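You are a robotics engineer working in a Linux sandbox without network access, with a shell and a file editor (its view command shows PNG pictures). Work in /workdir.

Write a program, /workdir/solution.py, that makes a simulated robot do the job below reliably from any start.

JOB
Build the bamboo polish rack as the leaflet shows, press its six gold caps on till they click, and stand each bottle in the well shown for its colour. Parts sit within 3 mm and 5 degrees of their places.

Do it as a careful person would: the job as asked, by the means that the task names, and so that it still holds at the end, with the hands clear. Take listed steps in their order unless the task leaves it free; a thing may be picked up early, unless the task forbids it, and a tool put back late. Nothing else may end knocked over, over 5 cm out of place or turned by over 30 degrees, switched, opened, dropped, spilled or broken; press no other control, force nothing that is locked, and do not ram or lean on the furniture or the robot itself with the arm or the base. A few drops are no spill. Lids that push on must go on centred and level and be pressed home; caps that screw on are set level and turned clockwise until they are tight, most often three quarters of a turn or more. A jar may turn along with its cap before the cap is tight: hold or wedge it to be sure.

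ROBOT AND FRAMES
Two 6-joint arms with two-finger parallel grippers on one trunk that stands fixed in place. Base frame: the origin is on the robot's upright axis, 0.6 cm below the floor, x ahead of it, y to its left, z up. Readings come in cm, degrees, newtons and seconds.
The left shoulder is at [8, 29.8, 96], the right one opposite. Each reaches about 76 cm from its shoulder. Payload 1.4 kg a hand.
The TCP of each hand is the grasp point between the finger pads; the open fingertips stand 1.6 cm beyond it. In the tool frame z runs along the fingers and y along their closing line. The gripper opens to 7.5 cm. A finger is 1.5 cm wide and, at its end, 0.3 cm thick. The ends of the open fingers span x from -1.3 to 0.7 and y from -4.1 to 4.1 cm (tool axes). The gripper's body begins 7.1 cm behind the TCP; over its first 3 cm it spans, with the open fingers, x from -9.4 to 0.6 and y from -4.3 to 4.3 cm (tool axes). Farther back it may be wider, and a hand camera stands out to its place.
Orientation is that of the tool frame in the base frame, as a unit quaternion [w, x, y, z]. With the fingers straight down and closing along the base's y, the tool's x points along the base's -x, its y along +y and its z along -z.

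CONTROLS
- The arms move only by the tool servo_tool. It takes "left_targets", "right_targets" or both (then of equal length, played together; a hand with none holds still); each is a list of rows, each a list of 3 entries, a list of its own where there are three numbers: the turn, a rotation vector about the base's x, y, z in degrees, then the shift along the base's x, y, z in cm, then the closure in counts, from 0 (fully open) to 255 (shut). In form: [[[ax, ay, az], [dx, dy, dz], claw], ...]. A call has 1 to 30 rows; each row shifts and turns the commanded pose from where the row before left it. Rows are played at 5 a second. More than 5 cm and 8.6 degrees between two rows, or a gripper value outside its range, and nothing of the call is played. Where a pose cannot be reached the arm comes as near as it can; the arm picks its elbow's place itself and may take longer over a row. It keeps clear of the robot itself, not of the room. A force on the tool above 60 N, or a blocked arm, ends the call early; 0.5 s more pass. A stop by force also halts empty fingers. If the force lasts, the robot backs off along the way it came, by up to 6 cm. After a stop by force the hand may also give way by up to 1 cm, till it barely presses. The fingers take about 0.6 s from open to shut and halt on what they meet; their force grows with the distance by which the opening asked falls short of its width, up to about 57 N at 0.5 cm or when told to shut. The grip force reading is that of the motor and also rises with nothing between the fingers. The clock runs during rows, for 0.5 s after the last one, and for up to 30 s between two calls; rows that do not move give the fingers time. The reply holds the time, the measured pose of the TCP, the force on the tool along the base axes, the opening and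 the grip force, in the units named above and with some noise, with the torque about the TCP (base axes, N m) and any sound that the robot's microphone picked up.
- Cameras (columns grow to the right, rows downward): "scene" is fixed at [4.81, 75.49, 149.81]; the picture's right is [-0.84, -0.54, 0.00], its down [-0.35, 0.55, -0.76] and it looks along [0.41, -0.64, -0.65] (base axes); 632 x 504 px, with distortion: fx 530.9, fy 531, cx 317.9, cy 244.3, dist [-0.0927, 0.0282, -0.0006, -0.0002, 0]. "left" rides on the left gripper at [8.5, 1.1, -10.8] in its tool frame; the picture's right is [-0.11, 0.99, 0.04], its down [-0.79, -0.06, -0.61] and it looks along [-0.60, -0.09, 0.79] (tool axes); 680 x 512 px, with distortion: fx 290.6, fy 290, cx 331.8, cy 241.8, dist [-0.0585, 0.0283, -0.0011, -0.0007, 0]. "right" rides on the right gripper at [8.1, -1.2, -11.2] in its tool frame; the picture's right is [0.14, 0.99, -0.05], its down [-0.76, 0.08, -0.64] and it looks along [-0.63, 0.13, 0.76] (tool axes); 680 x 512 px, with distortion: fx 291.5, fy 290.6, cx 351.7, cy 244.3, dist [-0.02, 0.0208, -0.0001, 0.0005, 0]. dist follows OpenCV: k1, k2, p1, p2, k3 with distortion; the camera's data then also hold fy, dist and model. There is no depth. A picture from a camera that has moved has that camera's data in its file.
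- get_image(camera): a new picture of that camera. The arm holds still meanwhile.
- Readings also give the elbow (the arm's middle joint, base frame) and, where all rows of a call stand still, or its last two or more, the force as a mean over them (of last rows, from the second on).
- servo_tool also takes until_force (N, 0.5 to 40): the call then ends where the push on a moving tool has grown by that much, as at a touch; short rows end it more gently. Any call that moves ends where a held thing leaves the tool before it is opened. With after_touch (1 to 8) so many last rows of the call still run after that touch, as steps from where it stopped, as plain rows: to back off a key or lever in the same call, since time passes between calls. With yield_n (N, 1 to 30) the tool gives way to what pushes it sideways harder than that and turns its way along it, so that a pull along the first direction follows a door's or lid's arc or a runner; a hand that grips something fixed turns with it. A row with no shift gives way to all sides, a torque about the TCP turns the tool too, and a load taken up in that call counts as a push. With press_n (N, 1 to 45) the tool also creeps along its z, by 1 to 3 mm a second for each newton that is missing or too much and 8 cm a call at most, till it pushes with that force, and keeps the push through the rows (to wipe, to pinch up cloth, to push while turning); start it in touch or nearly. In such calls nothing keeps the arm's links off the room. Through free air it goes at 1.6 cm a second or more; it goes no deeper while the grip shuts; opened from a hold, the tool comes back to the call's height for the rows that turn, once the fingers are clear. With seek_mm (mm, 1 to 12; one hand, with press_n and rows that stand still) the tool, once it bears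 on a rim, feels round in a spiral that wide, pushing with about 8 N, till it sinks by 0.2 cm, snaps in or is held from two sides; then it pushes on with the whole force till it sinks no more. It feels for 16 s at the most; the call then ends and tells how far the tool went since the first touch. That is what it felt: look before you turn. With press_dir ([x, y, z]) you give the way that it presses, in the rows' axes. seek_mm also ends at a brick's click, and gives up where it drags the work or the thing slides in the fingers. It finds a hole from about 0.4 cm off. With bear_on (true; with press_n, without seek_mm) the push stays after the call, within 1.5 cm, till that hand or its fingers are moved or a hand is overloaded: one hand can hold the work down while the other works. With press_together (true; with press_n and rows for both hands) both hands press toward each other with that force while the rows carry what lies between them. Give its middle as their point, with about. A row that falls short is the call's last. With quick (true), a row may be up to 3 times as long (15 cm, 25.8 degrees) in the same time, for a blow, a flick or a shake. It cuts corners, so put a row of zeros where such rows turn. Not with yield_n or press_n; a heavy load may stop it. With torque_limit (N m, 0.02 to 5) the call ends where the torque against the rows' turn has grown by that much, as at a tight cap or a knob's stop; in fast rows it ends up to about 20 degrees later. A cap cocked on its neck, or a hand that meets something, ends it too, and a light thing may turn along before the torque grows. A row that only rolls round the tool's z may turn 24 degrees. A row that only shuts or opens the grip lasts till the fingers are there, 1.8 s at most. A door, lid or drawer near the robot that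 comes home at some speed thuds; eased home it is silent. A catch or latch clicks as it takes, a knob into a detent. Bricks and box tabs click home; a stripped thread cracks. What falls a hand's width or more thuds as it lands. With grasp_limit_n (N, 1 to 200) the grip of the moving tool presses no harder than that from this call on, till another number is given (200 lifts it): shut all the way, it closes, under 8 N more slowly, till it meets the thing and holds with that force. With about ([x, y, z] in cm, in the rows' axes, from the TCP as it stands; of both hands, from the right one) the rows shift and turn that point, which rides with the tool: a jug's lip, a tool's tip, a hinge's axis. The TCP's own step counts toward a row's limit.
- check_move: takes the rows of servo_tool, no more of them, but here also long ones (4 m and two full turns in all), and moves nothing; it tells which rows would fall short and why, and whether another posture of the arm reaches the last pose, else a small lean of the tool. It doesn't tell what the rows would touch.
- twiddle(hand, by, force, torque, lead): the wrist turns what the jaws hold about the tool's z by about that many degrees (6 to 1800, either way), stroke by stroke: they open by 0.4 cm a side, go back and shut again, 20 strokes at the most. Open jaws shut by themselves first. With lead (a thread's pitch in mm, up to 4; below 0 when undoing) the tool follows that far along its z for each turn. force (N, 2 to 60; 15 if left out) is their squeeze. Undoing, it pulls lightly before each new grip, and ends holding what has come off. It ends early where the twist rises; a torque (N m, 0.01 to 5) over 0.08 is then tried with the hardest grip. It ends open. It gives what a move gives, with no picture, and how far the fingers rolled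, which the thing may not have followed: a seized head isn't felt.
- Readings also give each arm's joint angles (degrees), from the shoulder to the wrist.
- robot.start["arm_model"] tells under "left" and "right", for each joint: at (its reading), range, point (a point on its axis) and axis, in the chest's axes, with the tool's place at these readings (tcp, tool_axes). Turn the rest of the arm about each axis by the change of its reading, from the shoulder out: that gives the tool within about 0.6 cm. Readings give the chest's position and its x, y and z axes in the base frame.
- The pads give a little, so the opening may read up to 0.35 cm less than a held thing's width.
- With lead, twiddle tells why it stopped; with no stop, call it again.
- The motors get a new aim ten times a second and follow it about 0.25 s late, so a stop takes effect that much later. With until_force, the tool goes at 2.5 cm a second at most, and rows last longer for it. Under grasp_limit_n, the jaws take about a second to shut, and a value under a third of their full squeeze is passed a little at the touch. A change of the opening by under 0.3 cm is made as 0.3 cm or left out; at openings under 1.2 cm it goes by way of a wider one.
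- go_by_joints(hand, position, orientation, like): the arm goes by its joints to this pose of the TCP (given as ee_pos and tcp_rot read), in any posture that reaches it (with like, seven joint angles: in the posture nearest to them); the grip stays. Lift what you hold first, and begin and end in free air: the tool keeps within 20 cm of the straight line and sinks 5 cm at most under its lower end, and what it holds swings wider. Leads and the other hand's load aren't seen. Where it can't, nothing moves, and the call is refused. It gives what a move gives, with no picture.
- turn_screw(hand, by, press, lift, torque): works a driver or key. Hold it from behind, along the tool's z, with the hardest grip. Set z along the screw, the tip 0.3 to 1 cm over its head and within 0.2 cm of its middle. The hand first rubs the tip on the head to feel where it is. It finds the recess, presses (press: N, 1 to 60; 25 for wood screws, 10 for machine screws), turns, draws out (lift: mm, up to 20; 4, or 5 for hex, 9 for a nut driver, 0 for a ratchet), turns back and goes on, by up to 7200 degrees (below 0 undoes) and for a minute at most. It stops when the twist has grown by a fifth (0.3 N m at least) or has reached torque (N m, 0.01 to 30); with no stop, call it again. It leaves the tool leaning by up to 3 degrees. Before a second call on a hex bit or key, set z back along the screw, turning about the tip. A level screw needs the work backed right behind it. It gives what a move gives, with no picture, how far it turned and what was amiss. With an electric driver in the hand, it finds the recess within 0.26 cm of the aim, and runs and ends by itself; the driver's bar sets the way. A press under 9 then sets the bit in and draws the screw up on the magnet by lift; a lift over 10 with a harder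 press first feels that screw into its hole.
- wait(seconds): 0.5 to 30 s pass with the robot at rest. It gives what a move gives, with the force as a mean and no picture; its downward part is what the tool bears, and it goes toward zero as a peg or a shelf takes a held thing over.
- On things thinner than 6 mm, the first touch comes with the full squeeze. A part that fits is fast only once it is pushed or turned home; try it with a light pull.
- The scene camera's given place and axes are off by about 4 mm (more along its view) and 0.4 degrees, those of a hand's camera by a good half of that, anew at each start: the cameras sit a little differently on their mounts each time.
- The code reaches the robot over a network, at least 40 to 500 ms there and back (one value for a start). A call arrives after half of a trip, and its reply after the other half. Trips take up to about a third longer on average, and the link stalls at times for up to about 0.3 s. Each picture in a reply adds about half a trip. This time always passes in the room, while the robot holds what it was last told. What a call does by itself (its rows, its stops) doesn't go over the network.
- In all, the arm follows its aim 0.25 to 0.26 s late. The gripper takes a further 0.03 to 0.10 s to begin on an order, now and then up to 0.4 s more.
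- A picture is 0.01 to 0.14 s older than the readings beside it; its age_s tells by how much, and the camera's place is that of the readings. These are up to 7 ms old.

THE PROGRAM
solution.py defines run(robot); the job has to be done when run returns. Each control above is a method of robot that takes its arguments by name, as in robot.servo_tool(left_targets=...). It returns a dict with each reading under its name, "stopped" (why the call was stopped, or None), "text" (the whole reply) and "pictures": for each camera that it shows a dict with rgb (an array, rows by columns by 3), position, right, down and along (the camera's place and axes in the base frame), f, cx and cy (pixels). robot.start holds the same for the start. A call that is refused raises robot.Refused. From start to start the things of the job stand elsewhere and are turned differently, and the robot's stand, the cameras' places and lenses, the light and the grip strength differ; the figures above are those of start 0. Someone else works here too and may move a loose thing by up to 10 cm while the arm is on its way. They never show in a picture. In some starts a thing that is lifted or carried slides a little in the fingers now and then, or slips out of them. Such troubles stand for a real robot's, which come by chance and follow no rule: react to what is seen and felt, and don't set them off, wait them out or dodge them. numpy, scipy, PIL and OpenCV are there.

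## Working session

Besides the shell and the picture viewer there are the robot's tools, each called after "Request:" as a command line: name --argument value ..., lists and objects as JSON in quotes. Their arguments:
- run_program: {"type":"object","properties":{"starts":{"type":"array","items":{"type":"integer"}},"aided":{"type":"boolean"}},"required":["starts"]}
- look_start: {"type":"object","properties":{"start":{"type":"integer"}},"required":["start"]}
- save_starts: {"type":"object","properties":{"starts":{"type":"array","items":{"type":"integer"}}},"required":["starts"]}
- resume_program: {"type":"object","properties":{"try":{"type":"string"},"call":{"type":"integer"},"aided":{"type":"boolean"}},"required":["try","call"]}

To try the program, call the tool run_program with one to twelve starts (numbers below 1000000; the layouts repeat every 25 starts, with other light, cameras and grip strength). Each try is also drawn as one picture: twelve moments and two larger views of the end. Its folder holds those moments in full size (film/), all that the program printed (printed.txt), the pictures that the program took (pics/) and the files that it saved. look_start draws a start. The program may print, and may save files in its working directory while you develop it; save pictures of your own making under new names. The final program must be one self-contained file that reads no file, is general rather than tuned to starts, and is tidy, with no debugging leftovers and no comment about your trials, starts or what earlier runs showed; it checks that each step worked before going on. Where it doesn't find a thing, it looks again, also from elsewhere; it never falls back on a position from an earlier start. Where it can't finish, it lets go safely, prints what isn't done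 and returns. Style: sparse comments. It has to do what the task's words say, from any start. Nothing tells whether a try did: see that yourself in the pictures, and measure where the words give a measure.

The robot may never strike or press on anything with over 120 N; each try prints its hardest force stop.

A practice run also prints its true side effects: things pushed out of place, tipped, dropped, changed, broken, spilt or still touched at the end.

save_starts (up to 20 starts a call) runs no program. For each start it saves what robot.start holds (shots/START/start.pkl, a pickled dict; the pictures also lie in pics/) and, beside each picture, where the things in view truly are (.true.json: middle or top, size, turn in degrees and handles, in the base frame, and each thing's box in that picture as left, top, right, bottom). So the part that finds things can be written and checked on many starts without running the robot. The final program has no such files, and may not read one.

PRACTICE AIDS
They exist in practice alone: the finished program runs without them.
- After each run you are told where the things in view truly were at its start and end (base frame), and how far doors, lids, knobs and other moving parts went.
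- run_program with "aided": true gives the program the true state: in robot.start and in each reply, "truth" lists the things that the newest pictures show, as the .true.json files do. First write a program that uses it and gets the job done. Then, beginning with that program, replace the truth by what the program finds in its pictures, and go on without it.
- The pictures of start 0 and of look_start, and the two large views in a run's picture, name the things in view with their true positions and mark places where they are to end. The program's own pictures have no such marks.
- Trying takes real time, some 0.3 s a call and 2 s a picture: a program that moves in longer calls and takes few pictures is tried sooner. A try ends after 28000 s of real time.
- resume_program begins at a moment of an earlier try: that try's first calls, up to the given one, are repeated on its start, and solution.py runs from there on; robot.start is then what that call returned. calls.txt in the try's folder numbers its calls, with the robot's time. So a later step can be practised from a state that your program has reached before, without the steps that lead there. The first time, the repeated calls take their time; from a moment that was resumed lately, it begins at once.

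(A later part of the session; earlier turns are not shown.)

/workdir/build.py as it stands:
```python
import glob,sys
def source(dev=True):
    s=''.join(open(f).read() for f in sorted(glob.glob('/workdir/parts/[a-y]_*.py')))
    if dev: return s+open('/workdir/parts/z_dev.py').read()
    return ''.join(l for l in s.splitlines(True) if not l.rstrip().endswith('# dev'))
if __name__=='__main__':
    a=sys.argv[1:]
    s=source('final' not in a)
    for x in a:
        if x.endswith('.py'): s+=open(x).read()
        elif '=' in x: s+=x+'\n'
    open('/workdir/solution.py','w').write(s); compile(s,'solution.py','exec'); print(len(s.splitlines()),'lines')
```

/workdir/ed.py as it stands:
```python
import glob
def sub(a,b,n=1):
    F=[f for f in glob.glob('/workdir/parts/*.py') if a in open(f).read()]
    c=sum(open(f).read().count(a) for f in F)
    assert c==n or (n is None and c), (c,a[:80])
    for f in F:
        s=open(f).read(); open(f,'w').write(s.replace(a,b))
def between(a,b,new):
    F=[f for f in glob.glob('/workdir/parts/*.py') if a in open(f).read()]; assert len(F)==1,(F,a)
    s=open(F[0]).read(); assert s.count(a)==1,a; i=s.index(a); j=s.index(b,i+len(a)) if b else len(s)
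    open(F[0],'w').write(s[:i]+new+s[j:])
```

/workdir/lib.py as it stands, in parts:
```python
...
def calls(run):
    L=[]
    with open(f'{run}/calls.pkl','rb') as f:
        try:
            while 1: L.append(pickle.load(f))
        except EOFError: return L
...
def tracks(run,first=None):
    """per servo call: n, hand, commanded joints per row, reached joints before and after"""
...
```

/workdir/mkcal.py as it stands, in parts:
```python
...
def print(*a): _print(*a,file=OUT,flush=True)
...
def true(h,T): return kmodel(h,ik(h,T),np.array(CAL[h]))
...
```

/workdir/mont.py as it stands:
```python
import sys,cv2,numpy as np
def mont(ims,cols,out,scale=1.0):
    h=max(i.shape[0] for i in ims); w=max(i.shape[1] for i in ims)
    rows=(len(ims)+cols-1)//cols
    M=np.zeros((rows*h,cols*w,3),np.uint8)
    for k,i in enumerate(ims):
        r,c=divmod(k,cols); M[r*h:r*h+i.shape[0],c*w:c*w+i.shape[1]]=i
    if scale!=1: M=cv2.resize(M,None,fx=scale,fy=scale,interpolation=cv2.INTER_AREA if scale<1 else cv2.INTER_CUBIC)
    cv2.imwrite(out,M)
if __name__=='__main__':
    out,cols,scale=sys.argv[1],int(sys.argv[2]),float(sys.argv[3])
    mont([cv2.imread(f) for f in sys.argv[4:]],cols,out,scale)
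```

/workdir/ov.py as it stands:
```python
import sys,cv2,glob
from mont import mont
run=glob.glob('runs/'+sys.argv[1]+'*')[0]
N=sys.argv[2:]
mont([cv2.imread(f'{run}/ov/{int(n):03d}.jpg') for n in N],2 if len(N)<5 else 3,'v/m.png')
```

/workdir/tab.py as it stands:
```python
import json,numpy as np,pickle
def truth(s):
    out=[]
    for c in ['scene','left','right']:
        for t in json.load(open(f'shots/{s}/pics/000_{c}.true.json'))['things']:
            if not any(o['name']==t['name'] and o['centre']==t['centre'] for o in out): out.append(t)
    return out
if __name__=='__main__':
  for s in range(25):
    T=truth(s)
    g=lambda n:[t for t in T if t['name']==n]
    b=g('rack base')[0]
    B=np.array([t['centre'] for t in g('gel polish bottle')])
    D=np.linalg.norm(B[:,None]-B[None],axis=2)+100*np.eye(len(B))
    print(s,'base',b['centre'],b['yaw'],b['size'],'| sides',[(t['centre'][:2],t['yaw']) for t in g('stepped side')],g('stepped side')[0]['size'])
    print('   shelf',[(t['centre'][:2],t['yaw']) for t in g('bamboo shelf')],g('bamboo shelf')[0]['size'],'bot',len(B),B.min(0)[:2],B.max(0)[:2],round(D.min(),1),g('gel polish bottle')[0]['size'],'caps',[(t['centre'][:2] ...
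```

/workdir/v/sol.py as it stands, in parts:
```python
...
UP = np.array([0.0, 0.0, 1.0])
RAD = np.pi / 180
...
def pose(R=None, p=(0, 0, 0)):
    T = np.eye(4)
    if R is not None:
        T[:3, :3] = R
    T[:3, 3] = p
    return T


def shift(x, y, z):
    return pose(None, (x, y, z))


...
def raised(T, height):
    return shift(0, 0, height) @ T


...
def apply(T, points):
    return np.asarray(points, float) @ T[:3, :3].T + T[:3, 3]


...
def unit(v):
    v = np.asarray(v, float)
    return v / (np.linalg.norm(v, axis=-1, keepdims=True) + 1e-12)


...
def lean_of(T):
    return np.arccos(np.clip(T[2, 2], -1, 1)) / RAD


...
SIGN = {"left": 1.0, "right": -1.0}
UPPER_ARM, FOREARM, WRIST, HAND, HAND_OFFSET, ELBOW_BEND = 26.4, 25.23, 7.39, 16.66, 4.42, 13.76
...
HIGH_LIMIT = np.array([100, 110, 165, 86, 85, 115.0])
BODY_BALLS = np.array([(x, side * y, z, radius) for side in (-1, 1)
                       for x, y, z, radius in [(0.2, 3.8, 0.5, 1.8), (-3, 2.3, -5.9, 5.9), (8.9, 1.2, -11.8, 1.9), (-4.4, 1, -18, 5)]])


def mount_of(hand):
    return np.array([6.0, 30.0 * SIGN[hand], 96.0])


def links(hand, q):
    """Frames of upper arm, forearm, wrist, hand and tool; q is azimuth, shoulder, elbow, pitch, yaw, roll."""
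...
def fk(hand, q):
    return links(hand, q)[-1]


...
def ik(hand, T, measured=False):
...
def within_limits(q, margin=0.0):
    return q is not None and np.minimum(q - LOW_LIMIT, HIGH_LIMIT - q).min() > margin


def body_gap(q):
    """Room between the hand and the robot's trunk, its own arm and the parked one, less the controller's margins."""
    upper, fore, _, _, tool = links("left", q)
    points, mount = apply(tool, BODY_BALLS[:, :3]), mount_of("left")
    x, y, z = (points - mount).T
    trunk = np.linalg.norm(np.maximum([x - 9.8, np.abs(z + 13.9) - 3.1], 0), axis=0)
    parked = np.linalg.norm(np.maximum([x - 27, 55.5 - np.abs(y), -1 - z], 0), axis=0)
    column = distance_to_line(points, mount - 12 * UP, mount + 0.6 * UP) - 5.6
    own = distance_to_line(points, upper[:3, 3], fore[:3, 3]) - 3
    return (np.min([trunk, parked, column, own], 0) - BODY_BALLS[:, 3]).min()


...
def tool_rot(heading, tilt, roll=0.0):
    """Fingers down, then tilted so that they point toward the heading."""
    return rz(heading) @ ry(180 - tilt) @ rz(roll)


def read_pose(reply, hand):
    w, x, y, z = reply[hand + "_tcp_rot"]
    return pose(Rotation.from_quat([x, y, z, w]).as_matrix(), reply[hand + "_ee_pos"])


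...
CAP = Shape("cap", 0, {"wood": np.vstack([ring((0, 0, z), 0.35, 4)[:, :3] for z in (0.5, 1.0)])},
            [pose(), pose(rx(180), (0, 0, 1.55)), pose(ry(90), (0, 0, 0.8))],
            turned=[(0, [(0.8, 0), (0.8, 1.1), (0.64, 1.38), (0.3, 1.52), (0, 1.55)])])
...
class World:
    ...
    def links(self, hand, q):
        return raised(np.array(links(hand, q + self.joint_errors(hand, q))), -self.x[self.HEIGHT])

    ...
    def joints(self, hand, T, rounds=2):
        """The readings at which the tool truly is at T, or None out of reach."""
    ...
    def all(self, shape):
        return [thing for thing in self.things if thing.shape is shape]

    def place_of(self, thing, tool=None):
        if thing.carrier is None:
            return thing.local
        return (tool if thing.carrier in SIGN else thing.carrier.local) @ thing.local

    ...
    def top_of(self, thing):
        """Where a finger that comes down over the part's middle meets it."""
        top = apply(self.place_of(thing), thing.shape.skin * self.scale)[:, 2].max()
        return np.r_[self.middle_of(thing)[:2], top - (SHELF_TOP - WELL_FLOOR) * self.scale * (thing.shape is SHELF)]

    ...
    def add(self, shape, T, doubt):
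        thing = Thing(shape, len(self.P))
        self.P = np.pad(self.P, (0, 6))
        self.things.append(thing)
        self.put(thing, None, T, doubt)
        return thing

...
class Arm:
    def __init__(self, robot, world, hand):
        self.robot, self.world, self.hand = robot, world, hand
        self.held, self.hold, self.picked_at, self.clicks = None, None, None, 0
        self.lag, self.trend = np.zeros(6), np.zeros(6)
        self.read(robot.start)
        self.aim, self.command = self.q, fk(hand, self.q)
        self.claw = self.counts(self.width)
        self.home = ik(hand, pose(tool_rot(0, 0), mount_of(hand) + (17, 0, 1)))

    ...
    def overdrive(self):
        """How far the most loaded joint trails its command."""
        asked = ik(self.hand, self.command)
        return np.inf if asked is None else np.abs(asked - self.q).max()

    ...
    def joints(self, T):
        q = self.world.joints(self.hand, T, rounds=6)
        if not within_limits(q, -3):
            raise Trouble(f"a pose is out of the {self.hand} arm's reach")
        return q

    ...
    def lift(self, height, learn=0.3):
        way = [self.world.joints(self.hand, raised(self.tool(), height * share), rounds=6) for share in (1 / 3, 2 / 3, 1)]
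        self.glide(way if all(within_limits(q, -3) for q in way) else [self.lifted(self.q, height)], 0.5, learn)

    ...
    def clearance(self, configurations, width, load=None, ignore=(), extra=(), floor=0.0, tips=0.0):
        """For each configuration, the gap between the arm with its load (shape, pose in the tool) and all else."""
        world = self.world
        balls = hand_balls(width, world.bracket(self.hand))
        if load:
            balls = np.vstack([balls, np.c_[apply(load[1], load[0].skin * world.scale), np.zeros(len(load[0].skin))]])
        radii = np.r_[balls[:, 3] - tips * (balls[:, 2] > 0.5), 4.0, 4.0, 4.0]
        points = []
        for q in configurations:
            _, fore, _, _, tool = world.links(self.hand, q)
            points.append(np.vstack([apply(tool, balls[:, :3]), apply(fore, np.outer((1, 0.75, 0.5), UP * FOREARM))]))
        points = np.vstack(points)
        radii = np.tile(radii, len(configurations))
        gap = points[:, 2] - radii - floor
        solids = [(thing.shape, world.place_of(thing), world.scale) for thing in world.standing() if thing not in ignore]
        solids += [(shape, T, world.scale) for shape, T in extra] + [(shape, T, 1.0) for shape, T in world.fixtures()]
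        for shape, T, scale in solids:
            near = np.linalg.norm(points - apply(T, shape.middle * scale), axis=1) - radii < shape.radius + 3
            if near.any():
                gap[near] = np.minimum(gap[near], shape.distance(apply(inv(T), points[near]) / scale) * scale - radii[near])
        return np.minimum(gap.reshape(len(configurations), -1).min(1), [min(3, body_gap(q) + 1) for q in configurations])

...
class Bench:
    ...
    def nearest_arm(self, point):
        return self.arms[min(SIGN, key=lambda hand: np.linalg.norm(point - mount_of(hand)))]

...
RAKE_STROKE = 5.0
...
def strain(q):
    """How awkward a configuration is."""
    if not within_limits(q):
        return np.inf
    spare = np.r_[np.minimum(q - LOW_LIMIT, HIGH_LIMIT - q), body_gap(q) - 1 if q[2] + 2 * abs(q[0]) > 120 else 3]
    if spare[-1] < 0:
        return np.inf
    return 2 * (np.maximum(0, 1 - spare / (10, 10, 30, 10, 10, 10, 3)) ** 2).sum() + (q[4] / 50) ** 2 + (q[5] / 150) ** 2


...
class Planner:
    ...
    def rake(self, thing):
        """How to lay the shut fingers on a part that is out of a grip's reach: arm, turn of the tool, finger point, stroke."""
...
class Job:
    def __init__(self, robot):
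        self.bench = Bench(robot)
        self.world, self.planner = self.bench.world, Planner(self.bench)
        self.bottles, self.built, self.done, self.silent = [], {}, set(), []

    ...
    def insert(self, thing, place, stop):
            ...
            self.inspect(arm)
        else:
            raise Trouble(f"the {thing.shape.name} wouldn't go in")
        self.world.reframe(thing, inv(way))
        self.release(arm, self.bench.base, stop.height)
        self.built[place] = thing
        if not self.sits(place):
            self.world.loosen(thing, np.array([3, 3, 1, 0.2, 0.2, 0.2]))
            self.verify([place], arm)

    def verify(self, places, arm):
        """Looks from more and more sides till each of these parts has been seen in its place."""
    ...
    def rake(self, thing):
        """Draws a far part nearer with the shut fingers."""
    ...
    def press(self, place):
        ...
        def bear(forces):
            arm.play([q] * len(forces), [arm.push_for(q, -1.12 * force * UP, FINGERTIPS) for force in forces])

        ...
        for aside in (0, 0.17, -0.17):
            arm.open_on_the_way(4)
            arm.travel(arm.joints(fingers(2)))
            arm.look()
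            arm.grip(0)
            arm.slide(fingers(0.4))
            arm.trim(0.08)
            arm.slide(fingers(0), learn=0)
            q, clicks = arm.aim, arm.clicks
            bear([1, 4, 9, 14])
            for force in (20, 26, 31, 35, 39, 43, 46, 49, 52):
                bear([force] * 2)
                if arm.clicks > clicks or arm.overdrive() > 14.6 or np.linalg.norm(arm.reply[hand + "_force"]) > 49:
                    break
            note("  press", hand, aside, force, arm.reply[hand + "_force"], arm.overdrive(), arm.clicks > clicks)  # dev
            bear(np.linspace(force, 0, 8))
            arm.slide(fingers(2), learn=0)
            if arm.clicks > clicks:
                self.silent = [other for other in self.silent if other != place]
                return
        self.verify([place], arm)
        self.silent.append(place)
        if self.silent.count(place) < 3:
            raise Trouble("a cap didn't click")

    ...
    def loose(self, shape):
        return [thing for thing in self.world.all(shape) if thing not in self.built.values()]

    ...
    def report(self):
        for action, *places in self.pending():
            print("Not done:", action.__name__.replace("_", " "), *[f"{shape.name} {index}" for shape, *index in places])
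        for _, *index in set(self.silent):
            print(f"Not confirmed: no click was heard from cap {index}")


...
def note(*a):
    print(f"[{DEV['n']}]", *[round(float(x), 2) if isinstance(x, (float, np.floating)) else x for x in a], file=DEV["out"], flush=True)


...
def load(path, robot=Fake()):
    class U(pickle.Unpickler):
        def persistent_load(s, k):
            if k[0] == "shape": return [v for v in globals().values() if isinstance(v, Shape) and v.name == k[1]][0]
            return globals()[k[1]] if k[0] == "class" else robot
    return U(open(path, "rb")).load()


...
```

View /workdir/v/m.png

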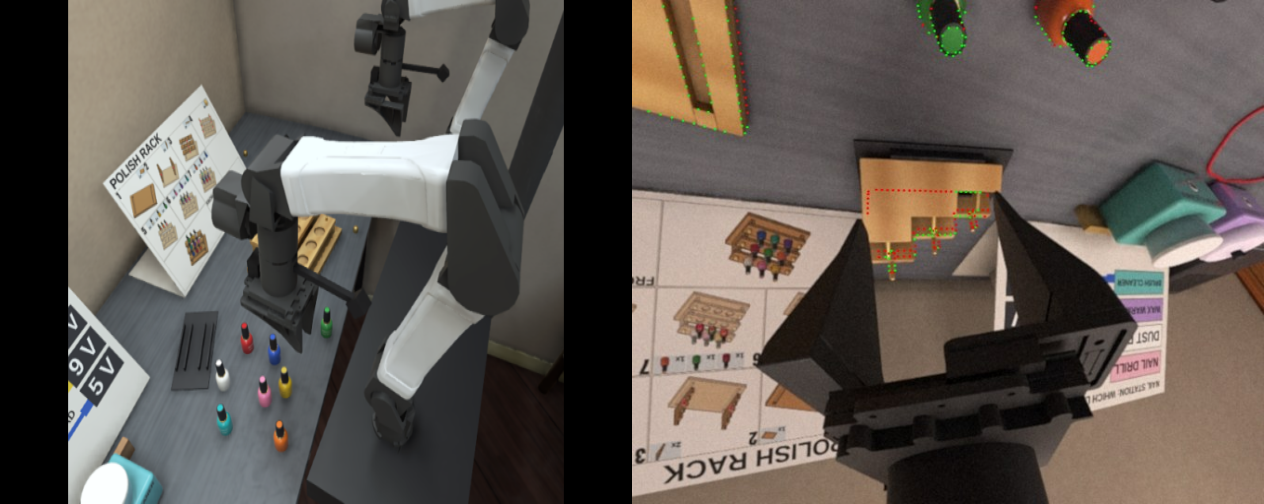

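```bash
cd /workdir && cat > t42.py <<'E'
from lib import *
C=calls('runs/047_start51')
for n,name,kw,r in C:
    if 91<=n<=98 and name=='servo_tool':
        print(n,len(kw['left_targets']),r['clock'],r['left_ee_pos'],r['left_grip_width'],r['left_grasp_force'],[(t['centre'],t['tilt'],t['yaw']) for t in r['truth'] if 'side' in t['name']])
print([t for t in r['truth'] if 'side' in t['name']][0])
E
python3 t42.py; for s in 52 54 58 59 63 64 65 57 61; do python3 ev.py 047_start$s | grep -v "was held" | grep -v " cap " | head -8; done; for s in 52 54 59 63; do echo == $s; ./tl 047_start$s | grep -v -E "tilt .* (True|False)$" ; done
```

```text
91 2 134.8 [49.95, 26.79, 78.9] 2.62 0.1 [([49.4, 28.2, 79.1], 0, -164.0), ([54.2, 29.6, 79.1], 0, -164.0)]
92 1 135.8 [49.91, 26.82, 78.88] 1.1 50.3 [([49.4, 28.2, 79.1], 0, -164.0), ([54.2, 29.6, 79.1], 0, -164.0)]
93 5 137.4 [49.68, 26.89, 82.15] 1.1 49.8 [([49.2, 28.3, 82.3], 1, -164.0), ([54.2, 29.6, 79.1], 0, -164.0)]
95 1 138.7 [49.68, 26.89, 82.14] 1.1 49.6 [([49.2, 28.3, 82.3], 1, -164.0), ([54.2, 29.6, 79.1], 0, -164.0)]
96 4 140.1 [49.76, 26.97, 85.27] 0.0 35.3 [([52.4, 28.6, 78.5], 45, -164.0), ([55.4, 29.9, 79.0], 18, -164.0)]
97 1 140.9 [49.75, 26.92, 85.24] 0.0 35.6 [([52.4, 28.6, 78.5], 45, -164.0), ([55.4, 29.9, 79.0], 18, -164.0)]
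98 4 142.3 [50.01, 26.99, 88.19] 0.0 35.9 [([52.4, 28.6, 78.5], 45, -164.0), ([55.4, 29.9, 79.0], 18, -164.0)]
{'name': 'stepped side', 'centre': [52.4, 28.6, 78.5], 'size': [1.2, 14.5, 9.6], 'yaw': -164.0, 'tilt': 45, 'foot_top_z': [74.7, 82.3]}
047_start54 186 get_image bamboo shelf [ 43.4 -32.7  79.2] -> [36.3 -6.9 79.3] 0 
047_start54 206 get_image bamboo shelf [ 51.  -31.6  79.3] -> [36.3 -6.9 79.3] 0 
047_start58 404 get_image gel polish bottle [36.1 32.9 78. ] -> [42.2  1.9 86.7] 0 
047_start58 414 get_image gel polish bottle [22.7 51.  81.5] -> [36.1 32.9 78. ] 0 
047_start58 421 get_image gel polish bottle [36.1 32.9 78. ] -> [42.1  1.9 86.7] 0 
047_start58 432 get_image gel polish bottle [39.6 51.4 81.1] -> [36.1 32.9 78. ] 0 
047_start58 441 get_image gel polish bottle [36.1 32.9 78. ] -> [42.1  1.9 86.7] 0 
047_start58 450 get_image gel polish bottle [24.7 44.1 81.4] -> [36.1 32.9 78. ] 0 
047_start58 474 get_image gel polish bottle [36.3 46.3 81.4] -> [38.   7.4 84.2] 0 
047_start58 490 get_image gel polish bottle [40.3 43.6 81.3] -> [38.   7.4 84.2] 0 
047_start59 68 servo_tool rack base [ 43.7 -11.4  74.5] -> [40.7 -7.2 74.5] 0 
047_start65 180 get_image bamboo shelf [ 41.4 -32.   79.3] -> [36.2 -1.7 79.2] 0 
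047_start65 199 get_image bamboo shelf [ 47.5 -32.2  79.1] -> [36.2 -1.8 79.2] 0 
== 52
[86] dragged right [38.31 -6.98] -78.53 0.9
[174] MISFIT shelf
[212] TROUBLE a part isn't where it was
[219] refound cap 16 [ 60.29 -21.82 -0.01] 0.21 1.21
[354] press right 0 43 [2.1, 1.2, 45.3] 12.55 True
[366] press right 0 20 [2.0, 0.3, 22.7] 5.69 True
[379] press right 0 26 [0.7, -0.4, 26.4] 7.63 True
[395] press left 0 35 [-0.8, -0.3, 32.4] 9.62 True
[406] press left 0 26 [0.2, 0.6, 28.8] 7.77 True
[422] TROUBLE the left arm was stopped: stopped in row 2 (left hand): the force on the tool passed its limit at 60 N (the readings are from after the 
[440] press left 0 49 [1.3, -0.4, 49.9] 12.89 False
[458] press left 0.17 49 [-3.5, 1.6, 49.8] 13.23 False
[478] press left -0.17 52 [-2.2, 1.8, 51.2] 14.03 False
[482] TROUBLE a cap didn't click
[498] press left 0 49 [-1.9, 0.2, 49.4] 13.79 False
[516] press left 0.17 49 [-1.5, 0.8, 49.8] 12.83 False
[536] press left -0.17 52 [0.5, -0.8, 53.4] 14.16 False
[540] TROUBLE a cap didn't click
[557] press left 0 49 [-2.1, 1.8, 49.0] 12.8 False
[577] press left 0.17 52 [-1.1, -0.9, 52.4] 13.64 False
[597] press left -0.17 52 [-0.4, 0.8, 54.3] 13.48 False
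[603] TEXT ['right hand out of reach, approached as far as the arm can: row 14 (row 14: the arm would meet the other arm; short by 0.4 cm and 1.0 degr
[604] resync right [ 1.51 2.25 -1.08 -1.24 -0.22 0.24]
[604] TROUBLE the right arm fell short
[607] TEXT ['right hand out of reach, approached as far as the arm can: row 2 (row 2: the arm would meet the other arm; short by 2.0 cm and 0.0 degree
[608] resync right [ 1.49 1.07 3.56 -4.74 0.33 0.68]
[608] TROUBLE the right arm fell short
[611] TEXT ['right hand out of reach, approached as far as the arm can: row 2 (row 2: the arm would meet the other arm; short by 1.9 cm and 1.0 degree
[612] resync right [ 0.91 -1.77 9.67 -8.65 0.49 0.84]
[612] TROUBLE the right arm fell short
[614] TEXT ['right hand out of reach, approached as far as the arm can: row 2 (row 2: the arm would meet the other arm; short by 1.7 cm and 1.0 degree
[615] resync right [ 0.62 -5.82 17.7 -12.68 0.63 0.95]
[615] TROUBLE the right arm fell short
[617] TEXT ['right hand out of reach, approached as far as the arm can: row 2 (row 2: the arm would meet the other arm; short by 1.3 cm and 0.0 degree
[618] resync right [ 0.27 -0.15 6.03 -5.23 0.41 1.06]
[618] TROUBLE the right arm fell short
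[620] TEXT ['right hand out of reach, approached as far as the arm can: row 2 (row 2: the arm would meet the other arm; short by 1.2 cm and 0.0 degree
[621] resync right [-0. 0.08 5.93 -5.75 -0.02 0.11]
[621] TROUBLE the right arm fell short
[623] TEXT ['right hand out of reach, approached as far as the arm can: row 2 (row 2: the arm would meet the other arm; short by 1.3 cm and 0.0 degree
[624] resync right [-0.22 -0.75 7.42 -6.29 -0.12 -0.2 ]
[624] TROUBLE the right arm fell short
[626] TEXT ['right hand out of reach, approached as far as the arm can: row 2 (row 2: the arm would meet the other arm; short by 1.1 cm and 0.0 degree
[627] resync right [-0.08 1.22 3.72 -4.25 -0.05 -0.55]
[627] TROUBLE the right arm fell short
 raise Trouble(f"the {self.hand} arm fell short")
<run_path>.Trouble: the right arm fell short
[630] time 1285.77 56.48
== 54
[65] ASIDE bottle left [30.25 -2.02] [32. 18.]
[95] dragged right [40.78 -6.01] -78.84 0.88
[232] TROUBLE a part isn't where it was
[277] refound cap 20 [ 61.56 -37.72 -0.06] 0.39 1.0
[365] TROUBLE a part isn't where it was
[372] refound cap 16 [ 55.44 -34.09 -0.16] 0.22 1.0
[399] press right 0 26 [-0.2, -1.0, 25.9] 7.33 True
[409] press right 0 20 [-0.9, -0.7, 22.5] 6.64 True
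[419] press right 0 20 [1.4, -1.1, 23.3] 6.84 True
[429] press left 0 20 [-3.1, 3.2, 20.7] 5.81 True
[442] press left 0 26 [-0.7, -0.4, 25.1] 7.21 True
[452] press left 0 26 [0.4, -1.8, 24.7] 7.58 True
[621] time 1343.38 75.54
== 59
[69] TROUBLE a part isn't where it was
[76] refound base 0 [40.54 -7.24 -0.02] 0.1 1.4
[94] dragged right [ 38.41 -12.63] -79.92 0.87
[326] press right 0 20 [1.1, -0.4, 21.2] 6.12 True
[338] press right 0 20 [-0.1, -0.4, 21.9] 5.72 True
[348] press right 0 20 [2.4, 0.2, 22.8] 5.97 True
[358] press right 0 20 [0.7, 0.9, 21.6] 5.89 True
[370] press right 0 20 [-0.9, -1.5, 19.0] 5.61 True
[381] press right 0 20 [-0.1, 1.3, 19.9] 6.3 True
[551] time 1260.22 64.34
== 63
[67] ASIDE bottle left [32.9 15.66] [34. 22.]
[96] dragged right [41.07 3. ] -94.49 0.9
[325] TROUBLE a cap can't be reached
[326] TROUBLE a cap can't be reached
[327] TROUBLE a cap can't be reached
[328] TROUBLE a cap can't be reached
[328] TROUBLE a cap can't be reached
[328] TROUBLE a cap can't be reached
[328] TROUBLE a cap can't be reached
[328] TROUBLE a cap can't be reached
 raise Trouble(f"a {thing.shape.name} can't be reached")
<run_path>.Trouble: a cap can't be reached
[329] time 667.95 51.74
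```

```bash
cd /workdir
grep -n -A14 "CARRY cap .* \[2, -1\]" runs/047_start52/out.txt | grep -v trim | cut -c1-150 | tail -9; awk -F'[][]' '$2>=408 && $2<=424' runs/047_start52/out.txt | cut -c1-170; grep -c "snap" runs/047_start52/out.txt; grep -n "seated" runs/047_start52/out.txt | tail -4; cat > t42.py <<'E'
from lib import *
C=calls('runs/047_start52')
for n,name,kw,r in C:
    if (412<=n<=423 or 432<=n<=441 or n in(450,458,459,470,478,479)) and name=='servo_tool' and 'left_targets' in kw:
        print(n,r['left_ee_pos'],r['left_force'],[(t['name'][:4],t['centre'],t['tilt'],t['foot_top_z']) for t in r['truth'] if 'cap' in t['name'] and t['centre'][2]>84 and t['centre'][1]>0 or 'base' in t['name']])
E
python3 t42.py
```

```text
139-[226]   grip 1.38 1.49 53.9
140-[228]   fit cap16:1.00
141-[230]   fit cap16:1.00
142-[230]   slid 0.03
143-[232]   fit cap16:0.93
144-[232]   slid 0.05
146-[234]   at [ 0.35  0.47 -0.1 ] [0.04 0.19 0.19] F [-1.0, -1.6, 2.0] asked (0, 0, 0) (0, 0.1, 0.1) (0, 0, -1) [0. 0. 0.]
147-[237]   seated [ 0.46  0.35 -0.13 -0.04  0.07  0.18] 0.77
148-[237] CARRY cap 17 [2, 1] right tilt 24 [0.   0.   1.09] 0.01 0.06 True
[410]   fit cap18:0.36
[412]   trim [-0.01  0.04  0.19]
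[413]   trim [ 0.1  -0.07  0.25]
[414]   trim [-0.08  0.03 -0.1 ]
[422] TEXT ['heard: snap', 'stopped in row 2 (left hand): the force on the tool passed its limit at 60 N (the readings are from after the stop); the commanded pose is now
[422] TROUBLE the left arm was stopped: stopped in row 2 (left hand): the force on the tool passed its limit at 60 N (the readings are from after the stop); the commanded
9
234:[341]   seated [ 0.27 -0.03 -0.19 -0.02  0.13  0.05] 0.77
277:[482]   seated [-0.87 -1.18 -0.2  -0.02  0.02  0.21] 1.0
291:[540]   seated [-0.77 -1.27 -0.2   0.01  0.02  0.21] 1.0
305:[601]   seated [-0.57 -1.24 -0.21  0.02  0.03  0.21] 1.0
412 [41.89, 2.39, 87.87] [0.3, -0.7, -0.2] [('rack', [39.1, -6.9, 75.8], 0, [75.0, 76.6])]
413 [41.78, 2.5, 87.81] [-0.5, 1.1, -0.5] [('rack', [39.1, -6.9, 75.8], 0, [75.0, 76.6])]
414 [41.96, 2.4, 88.16] [-1.5, 0.2, -1.1] [('rack', [39.1, -6.9, 75.8], 0, [75.0, 76.6])]
415 [41.82, 2.46, 87.97] [0.5, 0.1, -0.5] [('rack', [39.1, -6.9, 75.8], 0, [75.0, 76.6])]
416 [41.96, 2.34, 87.99] [-1.4, -0.4, 0.6] [('rack', [39.1, -6.9, 75.8], 0, [75.0, 76.6])]
417 [41.89, 2.33, 87.38] [3.6, -1.4, 14.8] [('rack', [39.1, -6.9, 75.8], 0, [75.0, 76.6])]
418 [41.88, 2.34, 87.24] [-2.7, 1.2, 18.9] [('rack', [39.1, -6.9, 75.8], 0, [75.0, 76.6])]
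419 [41.77, 2.38, 86.98] [-1.7, 2.5, 25.9] [('rack', [39.1, -6.9, 75.8], 0, [75.0, 76.6])]
420 [41.76, 2.42, 86.45] [2.5, -2.2, 30.4] [('rack', [39.1, -6.9, 75.8], 0, [75.0, 76.6])]
421 [41.74, 2.38, 86.36] [0.8, -0.4, 33.9] [('rack', [39.1, -6.9, 75.8], 0, [75.0, 76.6])]
422 [41.65, 2.09, 87.43] [2.1, -0.9, 5.8] [('rack', [39.1, -6.9, 75.8], 0, [75.0, 76.6])]
423 [41.86, 2.5, 89.9] [-1.9, 2.1, -1.2] [('rack', [39.1, -6.9, 75.8], 0, [75.0, 76.6])]
432 [41.78, 2.29, 87.22] [-2.8, 3.2, 14.2] [('rack', [39.1, -6.9, 75.8], 0, [75.0, 76.6])]
433 [41.87, 2.39, 87.13] [0.7, 0.6, 22.3] [('rack', [39.1, -6.9, 75.8], 0, [75.0, 76.6])]
434 [41.69, 2.48, 86.87] [-1.4, 0.8, 26.6] [('rack', [39.1, -6.9, 75.8], 0, [75.0, 76.6])]
435 [41.67, 2.56, 86.37] [-0.7, 0.7, 29.5] [('rack', [39.1, -6.9, 75.8], 0, [75.0, 76.6])]
436 [41.62, 2.56, 86.32] [-2.1, -0.3, 34.0] [('rack', [39.1, -6.9, 75.8], 0, [75.0, 76.6])]
437 [41.64, 2.59, 86.23] [-3.1, 1.1, 37.0] [('rack', [39.1, -6.9, 75.8], 0, [75.0, 76.6])]
438 [41.64, 2.61, 86.18] [0.6, -1.5, 43.1] [('rack', [39.1, -6.9, 75.8], 0, [75.0, 76.6])]
439 [41.66, 2.63, 86.09] [1.2, -2.0, 46.6] [('rack', [39.1, -6.9, 75.8], 0, [75.0, 76.6])]
440 [41.56, 2.53, 86.06] [1.3, -0.4, 49.9] [('rack', [39.1, -6.9, 75.8], 0, [75.0, 76.6])]
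441 [41.84, 2.42, 87.55] [5.0, -4.9, 0.4] [('rack', [39.1, -6.9, 75.8], 0, [75.0, 76.6])]
450 [41.91, 2.21, 87.26] [2.9, -2.0, 16.7] [('rack', [39.1, -6.9, 75.8], 0, [75.0, 76.6])]
458 [41.68, 2.37, 86.02] [-3.5, 1.6, 49.8] [('rack', [39.1, -6.9, 75.8], 0, [75.0, 76.6])]
459 [41.83, 2.09, 87.52] [-3.1, 3.0, -1.0] [('rack', [39.1, -6.9, 75.8], 0, [75.0, 76.6])]
470 [41.74, 2.51, 87.15] [-1.7, 0.0, 19.3] [('rack', [39.1, -6.9, 75.8], 0, [75.0, 76.6])]
478 [41.46, 2.77, 86.01] [-2.2, 1.8, 51.2] [('rack', [39.1, -6.9, 75.8], 0, [75.0, 76.6])]
479 [41.76, 2.32, 87.54] [6.4, -4.1, 0.2] [('rack', [39.1, -6.9, 75.8], 0, [75.0, 76.6])]
```

```bash
cd /workdir && cat > t42.py <<'E'
from lib import *
for s,ns,h in ((57,(196,197,199,202,205),'left'),(61,(197,198,200,203),'left'),(52,(603,604,607,611),'right')):
    C={c[0]:c for c in calls(f'runs/047_start{s}')}
    o='right' if h=='left' else 'left'
    for n in ns:
        r=C[n][3]; q=ik(h,read_pose(r,h),True); L=links(h,q); P=links(o,ik(o,read_pose(r,o),True))
        print(s,n,q.round(0),'elbow',L[1][:3,3].round(0),'wrist',L[2][:3,3].round(1),'palm',L[3][:3,3].round(1),'tool',L[4][:3,3].round(0),'gap %.1f'%body_gap(q),r[o+'_grip_width'],'leant' in r['text'])
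    print('   parked',[p[:3,3].round(0) for p in P])
E
python3 t42.py; python3 - <<'E'
import cv2,numpy as np
a=cv2.imread('/workdir/runs/047_start57/film/10_318s.png'); b=cv2.imread('/workdir/runs/047_start52/film/'+sorted(__import__('os').listdir('/workdir/runs/047_start52/film'))[7])
cv2.imwrite('/workdir/v/m.png',np.hstack([a,b]))
E
```

```text
57 196 [-61.  57.  45.  65.   2.  -4.] elbow [ 18.   9. 110.] wrist [ 29.6 -13.4 110.8] palm [ 30.4 -14.8 103.5] tool [ 29. -15.  86.] gap 2.8 6.1 True
57 197 [-61.  57.  45.  65.   2.  -4.] elbow [ 18.   9. 110.] wrist [ 29.6 -13.4 110.8] palm [ 30.4 -14.8 103.6] tool [ 29. -15.  86.] gap 2.8 6.1 False
57 199 [-62.  58.  42.  69.   2.  -5.] elbow [ 17.   8. 110.] wrist [ 29.  -13.8 111.8] palm [ 29.7 -15.1 104.6] tool [ 28. -14.  87.] gap 2.6 6.1 False
57 202 [-62.  59.  40.  70.   2.  -5.] elbow [ 17.   8. 110.] wrist [ 29.  -14.  111.8] palm [ 29.7 -15.3 104.6] tool [ 28. -15.  87.] gap 2.4 6.1 False
57 205 [-63.  63.  29.  77.   2.  -5.] elbow [ 18.   7. 108.] wrist [ 28.9 -14.8 112.9] palm [ 29.5 -16.1 105.7] tool [ 28. -15.  89.] gap 1.5 6.1 False
   parked [array([  8., -30.,  96.]), array([  2., -30., 122.]), array([ 27., -30., 121.]), array([ 27., -30., 114.]), array([ 23., -30.,  97.])]
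61 197 [-64.  51.  61.  52.   4.   9.] elbow [ 16.  10. 113.] wrist [ 26.7 -12.7 109.5] palm [ 27.6 -14.6 102.4] tool [ 27. -15.  85.] gap 3.2 5.88 False
61 198 [-64.  51.  61.  52.   4.   9.] elbow [ 16.  10. 113.] wrist [ 26.6 -12.7 109.5] palm [ 27.6 -14.6 102.4] tool [ 27. -15.  85.] gap 3.2 5.88 False
61 200 [-64.  52.  55.  58.   4.  10.] elbow [ 16.  10. 112.] wrist [ 26.9 -13.1 111.1] palm [ 27.8 -14.9 104. ] tool [ 27. -15.  87.] gap 2.5 5.88 False
61 203 [-64.  52.  53.  59.   5.  10.] elbow [ 16.   9. 112.] wrist [ 27.3 -13.2 111.3] palm [ 28.2 -14.9 104.2] tool [ 28. -15.  87.] gap 2.5 5.88 False
   parked [array([  8., -30.,  96.]), array([  2., -30., 122.]), array([ 27., -30., 121.]), array([ 27., -30., 114.]), array([ 23., -30.,  97.])]
52 603 [62. 55. 50. 64. -3. -9.] elbow [ 17.  -9. 111.] wrist [ 29.2  12.9 110.8] palm [ 29.9  14.1 103.5] tool [29. 13. 86.] gap 4.3 7.5 False
52 604 [62. 55. 50. 64. -3. -9.] elbow [ 17.  -9. 111.] wrist [ 29.2  13.  110.7] palm [ 29.8  14.2 103.5] tool [29. 13. 86.] gap 4.3 7.5 False
52 607 [ 62.  56.  45.  68.  -3. -10.] elbow [ 17.  -9. 111.] wrist [ 29.3  13.2 111.8] palm [ 30.   14.4 104.5] tool [29. 13. 87.] gap 3.8 7.5 False
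52 611 [ 62.  59.  39.  72.  -3. -10.] elbow [ 17.  -8. 110.] wrist [ 29.1  14.  112.2] palm [ 29.7  15.1 104.9] tool [29. 14. 88.] gap 3.2 7.5 False
   parked [array([ 8., 30., 96.]), array([  1.,  30., 122.]), array([ 27.,  30., 120.]), array([ 27.,  30., 113.]), array([23., 30., 96.])]
```

View /workdir/v/m.png

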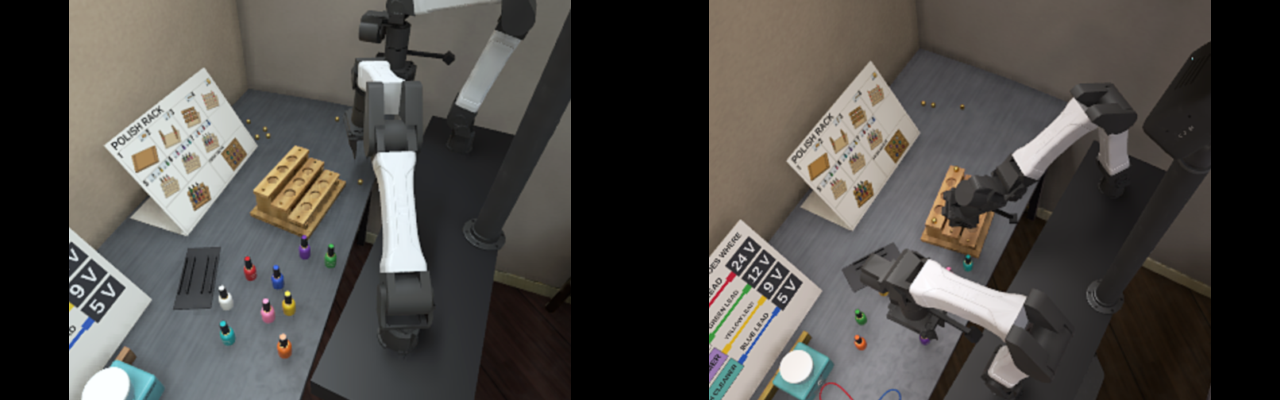

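```bash
cd /workdir && grep -l "leant" runs/*/out.txt; grep "leant" runs/047_start52/out.txt runs/047_start61/out.txt | cut -c1-100; cat > t42.py <<'E'
from lib import *
for n,h,Q,a,b in tracks('runs/047_start57'):
    if n==196:
        for q in Q[::2]: print(q.round(0), links(h,q)[2][:3,3].round(0), fk(h,q)[:3,3].round(0), round(body_gap(q),1))
C={c[0]:c for c in calls('runs/047_start57')}
print(C[195][3]['right_ee_pos'],C[196][3]['right_ee_pos'],C[196][3]['right_force'],C[196][3]['left_force'])
E
python3 t42.py
```

```text
runs/010_start0/out.txt
runs/047_start57/out.txt
runs/047_start61/out.txt
runs/047_start61/out.txt:[215] TEXT ['left hand out of reach, approached as far as the arm can: row 
[ -0. -14. 118.  75.   0.   0.] [ 27.  30. 121.] [23. 30. 97.] 3.9
[ -9.  -4. 108.  74.   0.  -1.] [ 31.  26. 123.] [28. 27. 98.] 6.6
[-19.   7.  95.  73.   0.  -2.] [ 35.  20. 123.] [32. 21. 98.] 9.5
[-28.  18.  84.  72.   1.  -2.] [ 37.  13. 122.] [35. 14. 97.] 11.7
[-37.  28.  73.  71.   1.  -3.] [ 38.   6. 120.] [37.  7. 96.] 13.2
[-45.  38.  63.  70.   1.  -3.] [ 37.  -1. 118.] [36. -1. 93.] 14.1
[-53.  47.  54.  69.   1.  -4.] [ 34.  -7. 115.] [33. -7. 91.] 9.4
[-60.  56.  45.  68.   1.  -4.] [ 30. -13. 112.] [ 30. -13.  88.] 3.6
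[-62.  59.  51.  59.   1.  -5.] [ 29. -14. 107.] [ 29. -15.  83.] 4.1
[-62.  59.  53.  56.   1.  -5.] [ 29. -14. 106.] [ 28. -15.  81.] 4.9
[23.2, -30.29, 97.03] [23.04, -30.44, 97.01] [0.9, -0.6, -0.6] [-0.2, -0.6, 1.6]
```

```bash
cd /workdir && cat > e1.py <<'E'
from ed import *
between("BODY_BALLS = ", "\n\ndef mount_of", '''BODY_BALLS = np.array([(x, side * y, z, radius) for side in (-1, 1)
                       for x, y, z, radius in [(0.2, 3.8, 0.5, 1.8), (-3, 2.3, -5.9, 5.9), (8.9, 1.2, -11.8, 1.9), (-4.4, 1, -18, 5)]])
WRIST_MOTOR, WRIST_MOTOR_RADIUS = (-7.3, 0, WRIST), 4.5
''')
sub('''    upper, fore, _, _, tool = links("left", q)
    points, mount = apply(tool, BODY_BALLS[:, :3]), mount_of("left")
''', '''    upper, fore, wrist, _, tool = links("left", q)
    points, mount = np.vstack([apply(tool, BODY_BALLS[:, :3]), apply(wrist, WRIST_MOTOR)]), mount_of("left")
''')
sub("parked = np.linalg.norm(np.maximum([x - 27, 55.5 - np.abs(y), -1 - z], 0), axis=0)", "parked = np.linalg.norm(np.maximum([x - 30, 58.5 - np.abs(y), -1 - z], 0), axis=0)")
sub("own], 0) - BODY_BALLS[:, 3]).min()", "own], 0) - np.r_[BODY_BALLS[:, 3], WRIST_MOTOR_RADIUS]).min()")
sub("mount_of(hand) + (17, 0, 1)", "mount_of(hand) + (17, 4 * SIGN[hand], 1)")
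sub("+ (q[4] / 50) ** 2 + (q[5] / 150) ** 2", "+ ((q[[0, 4, 5]] / (90, 50, 150)) ** 2).sum()")
sub("(balls[:, 2] > 0.5), 4.0, 4.0, 4.0]", "(balls[:, 2] > 0.5), 4.0, 4.0, 4.0, 3.5]")
sub('''            _, fore, _, _, tool = world.links(self.hand, q)
            points.append(np.vstack([apply(tool, balls[:, :3]), apply(fore, np.outer((1, 0.75, 0.5), UP * FOREARM))]))
''', '''            _, fore, wrist, _, tool = world.links(self.hand, q)
            points += [apply(tool, balls[:, :3]), apply(fore, np.outer((1, 0.75, 0.5), UP * FOREARM)), apply(wrist, WRIST_MOTOR)]
''')
between("            q, clicks = arm.aim, arm.clicks\n", "        self.verify([place], arm)\n        self.silent", '''            q, clicks = arm.aim, arm.clicks
            # The jolt of a stiff cap going home may stop the arm.
            with contextlib.suppress(Trouble):
                bear([1, 4, 9, 14])
                for force in (20, 26, 31, 35, 39, 43, 46, 49, 52):
                    bear([force] * 2)
                    if arm.clicks > clicks or arm.overdrive() > 14.6 or np.linalg.norm(arm.reply[hand + "_force"]) > 49:
                        break
                note("  press", hand, aside, force, arm.reply[hand + "_force"], arm.overdrive(), arm.clicks > clicks)  # dev
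                bear(np.linspace(force, 0, 8))
            if arm.clicks > clicks:
                self.done.add((self.press, place))
                del self.silent[place]
                return arm.lift(2, learn=0)
            arm.lift(2, learn=0)
''')
sub('''        self.silent.append(place)
        if self.silent.count(place) < 3:''', '''        self.silent[place] += 1
        if self.silent[place] < 3:''')
sub("self.done, self.silent = [], {}, set(), []", "self.done, self.silent = [], {}, set(), collections.Counter()")
sub("in set(self.silent):", "in self.silent:")
E
python3 e1.py; cat > t42.py <<'E'
from lib import *
print([round(body_gap(np.array(q,float)),1) for q in ([-61,57,45,65,2,-4],[-64,51,61,52,4,9],[62,55,50,64,-3,-9],[-63,63,29,77,2,-5])], '(3 cm more room than when they met)')
j=load(glob.glob('runs/047_start63/state/*end.pkl')[0])[0]; w=j.world
thing=j.loose(CAP)[0]; top=w.top_of(thing); arm=j.bench.nearest_arm(top); print(top,np.linalg.norm((top-mount_of(arm.hand))[:2]),arm.hand,w.right_limit,w.furniture[0][1][:3,3], w.x[0])
stroke=RAKE_STROKE*unit((mount_of(arm.hand)-top)*(1,1,0))
for tilt,roll in itertools.product(range(48,76,4),(-90,90)):
    R=tool_rot(np.arctan2(-stroke[1],-stroke[0])/RAD,tilt,roll); touch=np.array([-0.1,-0.45*np.sign(R[2,1]),0.7])
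    way=[w.joints(arm.hand,pose(R,top+step-R@touch)) for step in (3*UP,0,stroke)]
    c=max(map(strain,way)); print(tilt,roll,ik(arm.hand,raised(pose(R,top-R@touch),w.x[0])),way[1],c,arm.clearance(way,0,ignore=[thing],tips=.5) if c<np.inf else '')
E
python3 t42.py
```

```text
[np.float64(3.2), np.float64(3.2), np.float64(3.3), np.float64(1.6)] (3 cm more room than when they met)
[ 80.7  -30.38   1.51] 74.69826155897046 right -44.243611247996995 [68.13 -3.53  4.51] 74.34263049550614
48 -90 None None inf 
48 90 None None inf 
52 -90 None None inf 
52 90 None None inf 
56 -90 None None inf 
56 90 None None inf 
60 -90 None None inf 
60 90 None None inf 
64 -90 [  3.87  97.52  18.68  -0.14   3.74 -88.17] None inf 
64 90 [-4.46 97.52 18.68 -0.14 -3.74 88.17] None inf 
68 -90 [  3.91  94.23  29.24 -11.42   3.9  -88.42] [  3.43  98.35  19.75  -5.08   2.47 -88.64] inf 
68 90 [ -4.5   94.23  29.24 -11.42  -3.9   88.42] [-4.95 98.33 19.75 -5.07 -5.31 88.19] inf 
72 -90 [  3.94  94.36  32.91 -19.22   4.03 -88.69] [  3.39  98.61  23.42 -12.9    2.54 -88.93] 2.171255420884039 [3.   0.08 0.08]
72 90 [ -4.53  94.36  32.91 -19.22  -4.03  88.69] [ -5.04  98.58  23.42 -12.88  -5.48  88.42] 2.1783564344171524 [3.   0.08 0.08]
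```

```bash
cd /workdir && grep "found cap" runs/047_start63/out.txt; cat > t43.py <<'E'
import glob,json,numpy as np
for d in sorted(glob.glob('shots/*'),key=lambda d:int(d.split('/')[1])%25):
    P=[]
    for f in glob.glob(d+'/pics/*.true.json')+glob.glob(d+'/*.true.json'):
        J=json.load(open(f)); J=J if isinstance(J,list) else J.get('things',J)
        P+=[tuple(t['centre']) for t in J if 'cap' in t['name']]
    P=np.array(sorted(set(P)))
    if len(P):
        r=np.hypot(P[:,0]-6,P[:,1]+30); k=r.argmax()
        if r[k]>68: print(d,len(P),r[k].round(1),P[k])
E
python3 t43.py; cat > t42.py <<'E'
from lib import *
for f in sorted(glob.glob('runs/047_start63/state/*step.pkl'))[::2]:
    w=load(f)[0].world; print(f[-12:],[w.place_of(t)[:3,3] for t in w.all(CAP) if w.place_of(t)[0,3]>70])
E
python3 t42.py
```

```text
[38] found cap [ 31.79 -10.22  -0.01] 1 1.28
[38] found cap [59.03 -8.92 -0.08] 3 1.26
[38] found cap [ 65.27 -17.05  -0.13] 0 1.18
[38] found cap [ 80.52 -30.42  -0.18] 1 1.14
[38] found cap [ 72.63 -32.7   -0.12] 5 1.12
[38] found cap [ 50.61 -36.53  -0.14] 5 1.08
shots/17 1 68.1 [ 73.5 -21.2  75.8]
shots/67 1 68.1 [ 73.5 -21.2  75.8]
shots/23 1 70.3 [ 75.8 -22.   75.1]
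shots/48 1 70.3 [ 75.8 -22.   75.1]
shots/73 1 70.3 [ 75.8 -22.   75.1]
000_step.pkl []
079_step.pkl [array([ 80.59, -30.38,   0.  ]), array([ 72.74, -32.71,   0.  ])]
129_step.pkl [array([ 80.58, -30.44,   0.01]), array([ 72.72, -32.78,   0.01])]
178_step.pkl [array([ 80.59, -30.45,   0.01]), array([ 72.73, -32.8 ,   0.01])]
216_step.pkl [array([ 80.63, -30.44,   0.01]), array([ 72.78, -32.78,   0.01])]
255_step.pkl [array([ 80.64, -30.43,   0.01]), array([ 72.79, -32.77,   0.  ])]
293_step.pkl [array([ 80.69, -30.42,   0.  ]), array([ 72.83, -32.77,  -0.  ])]
326_step.pkl [array([ 80.7 , -30.38,  -0.  ])]
328_step.pkl [array([ 80.7 , -30.38,  -0.  ])]
```

```bash
cd /workdir && cat > e1.py <<'E'
from ed import *
between("        for tilt, roll in itertools.product(range(20, 69, 2)", "        if not options or thing.carrier", '''        for tilt, roll, tip in itertools.product(range(20, 72, 2), (-90, 90) if thing.shape is CAP else (0,), (0, 0.3, 0.55)):
            R = tool_rot(np.arctan2(-stroke[1], -stroke[0]) / RAD, tilt, roll)
            touch = np.array([-0.1, -0.45 * np.sign(R[2, 1]), 0.7 + tip] if roll else [0.6, 0, 1.6])
            way = [world.joints(arm.hand, pose(R, top + step - R @ touch)) for step in (3 * UP, 0, stroke)]
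            if all(within_limits(q, -2) for q in way) and arm.clearance(way, 0, ignore=[thing], tips=0.5).min() > 0.3:
                options.append((min(5, max(map(strain, way))) + ((tilt - (62 if roll else 30)) / 12) ** 2 + 3 * tip, R, touch))
''')
E
python3 e1.py; cat > t42.py <<'E'
from lib import *
j=load(glob.glob('runs/047_start63/state/*end.pkl')[0])[0]; w=j.world
thing=j.loose(CAP)[0]
for d in (-2,1,1,0.3,0.3,.3):
    thing.local=shift(d,0,0)@thing.local
    try: arm,R,touch,st=j.planner.rake(thing); print(thing.local[0,3]-6,180-lean_of(R),touch,w.joints('right',pose(R,w.top_of(thing)-R@touch)))
    except Trouble as t: print(thing.local[0,3]-6,t)
E
python3 t42.py; awk -F'[][]' '($2>=228 && $2<=280)||($2>=361 && $2<=376)' runs/047_start54/out.txt | grep -v -e trim -e resnap | cut -c1-130; python3 ov.py 047_start54 232 235 237 239 365 368
```

```text
72.6971148597605 66.0 [-0.1   0.45  0.7 ] [  3.17  89.56  38.32 -12.16   2.23 -88.65]
73.6971148597605 68.0 [-0.1   0.45  0.7 ] [  3.27  93.33  31.46 -11.35   2.35 -88.73]
74.6971148597605 70.0 [-0.1   0.45  1.  ] [  3.35  96.51  25.86 -11.15   2.46 -88.82]
74.9971148597605 70.0 [-0.1   0.45  1.  ] [  3.4   98.14  22.07  -9.12   2.5  -88.79]
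75.2971148597605 70.0 [-0.1   0.45  1.25] [  3.41  98.33  21.41  -8.68   2.5  -88.79]
75.5971148597605 a cap can't be reached
[230]   seated [ 0.05  0.41  0.14 -0.06  0.07  0.14] 0.85
[230] CARRY cap 20 [2, 1] right tilt 24 [0.   0.   1.09] 0.21 0.02 True
[232]   fit cap20:0.38
[232]   before grip 0.38 0.04
[232] TROUBLE a part isn't where it was
[277] refound cap 20 [ 61.61 -37.81   0.73] [ 61.56 -37.72  -0.06] 0.39 1.0
[277] CARRY cap 20 [2, 1] right tilt 24 [0.   0.   1.09] 0.18 0.04 True
[280]   before grip 0.73 0.05
[363] CARRY cap 16 [0, 1] right tilt 12 [0.   0.   1.01] 0.05 0.09 True
[365]   before grip 0.46 0.03
[365] TROUBLE a part isn't where it was
[372] refound cap 16 [ 55.72 -34.07   0.74] [ 55.44 -34.09  -0.16] 0.22 1.0
[372] CARRY cap 16 [0, 1] right tilt 12 [0.   0.   1.01] 0.03 0.1 True
[374]   before grip 0.88 0.02
[376]   grip 1.35 1.51 59.4
```

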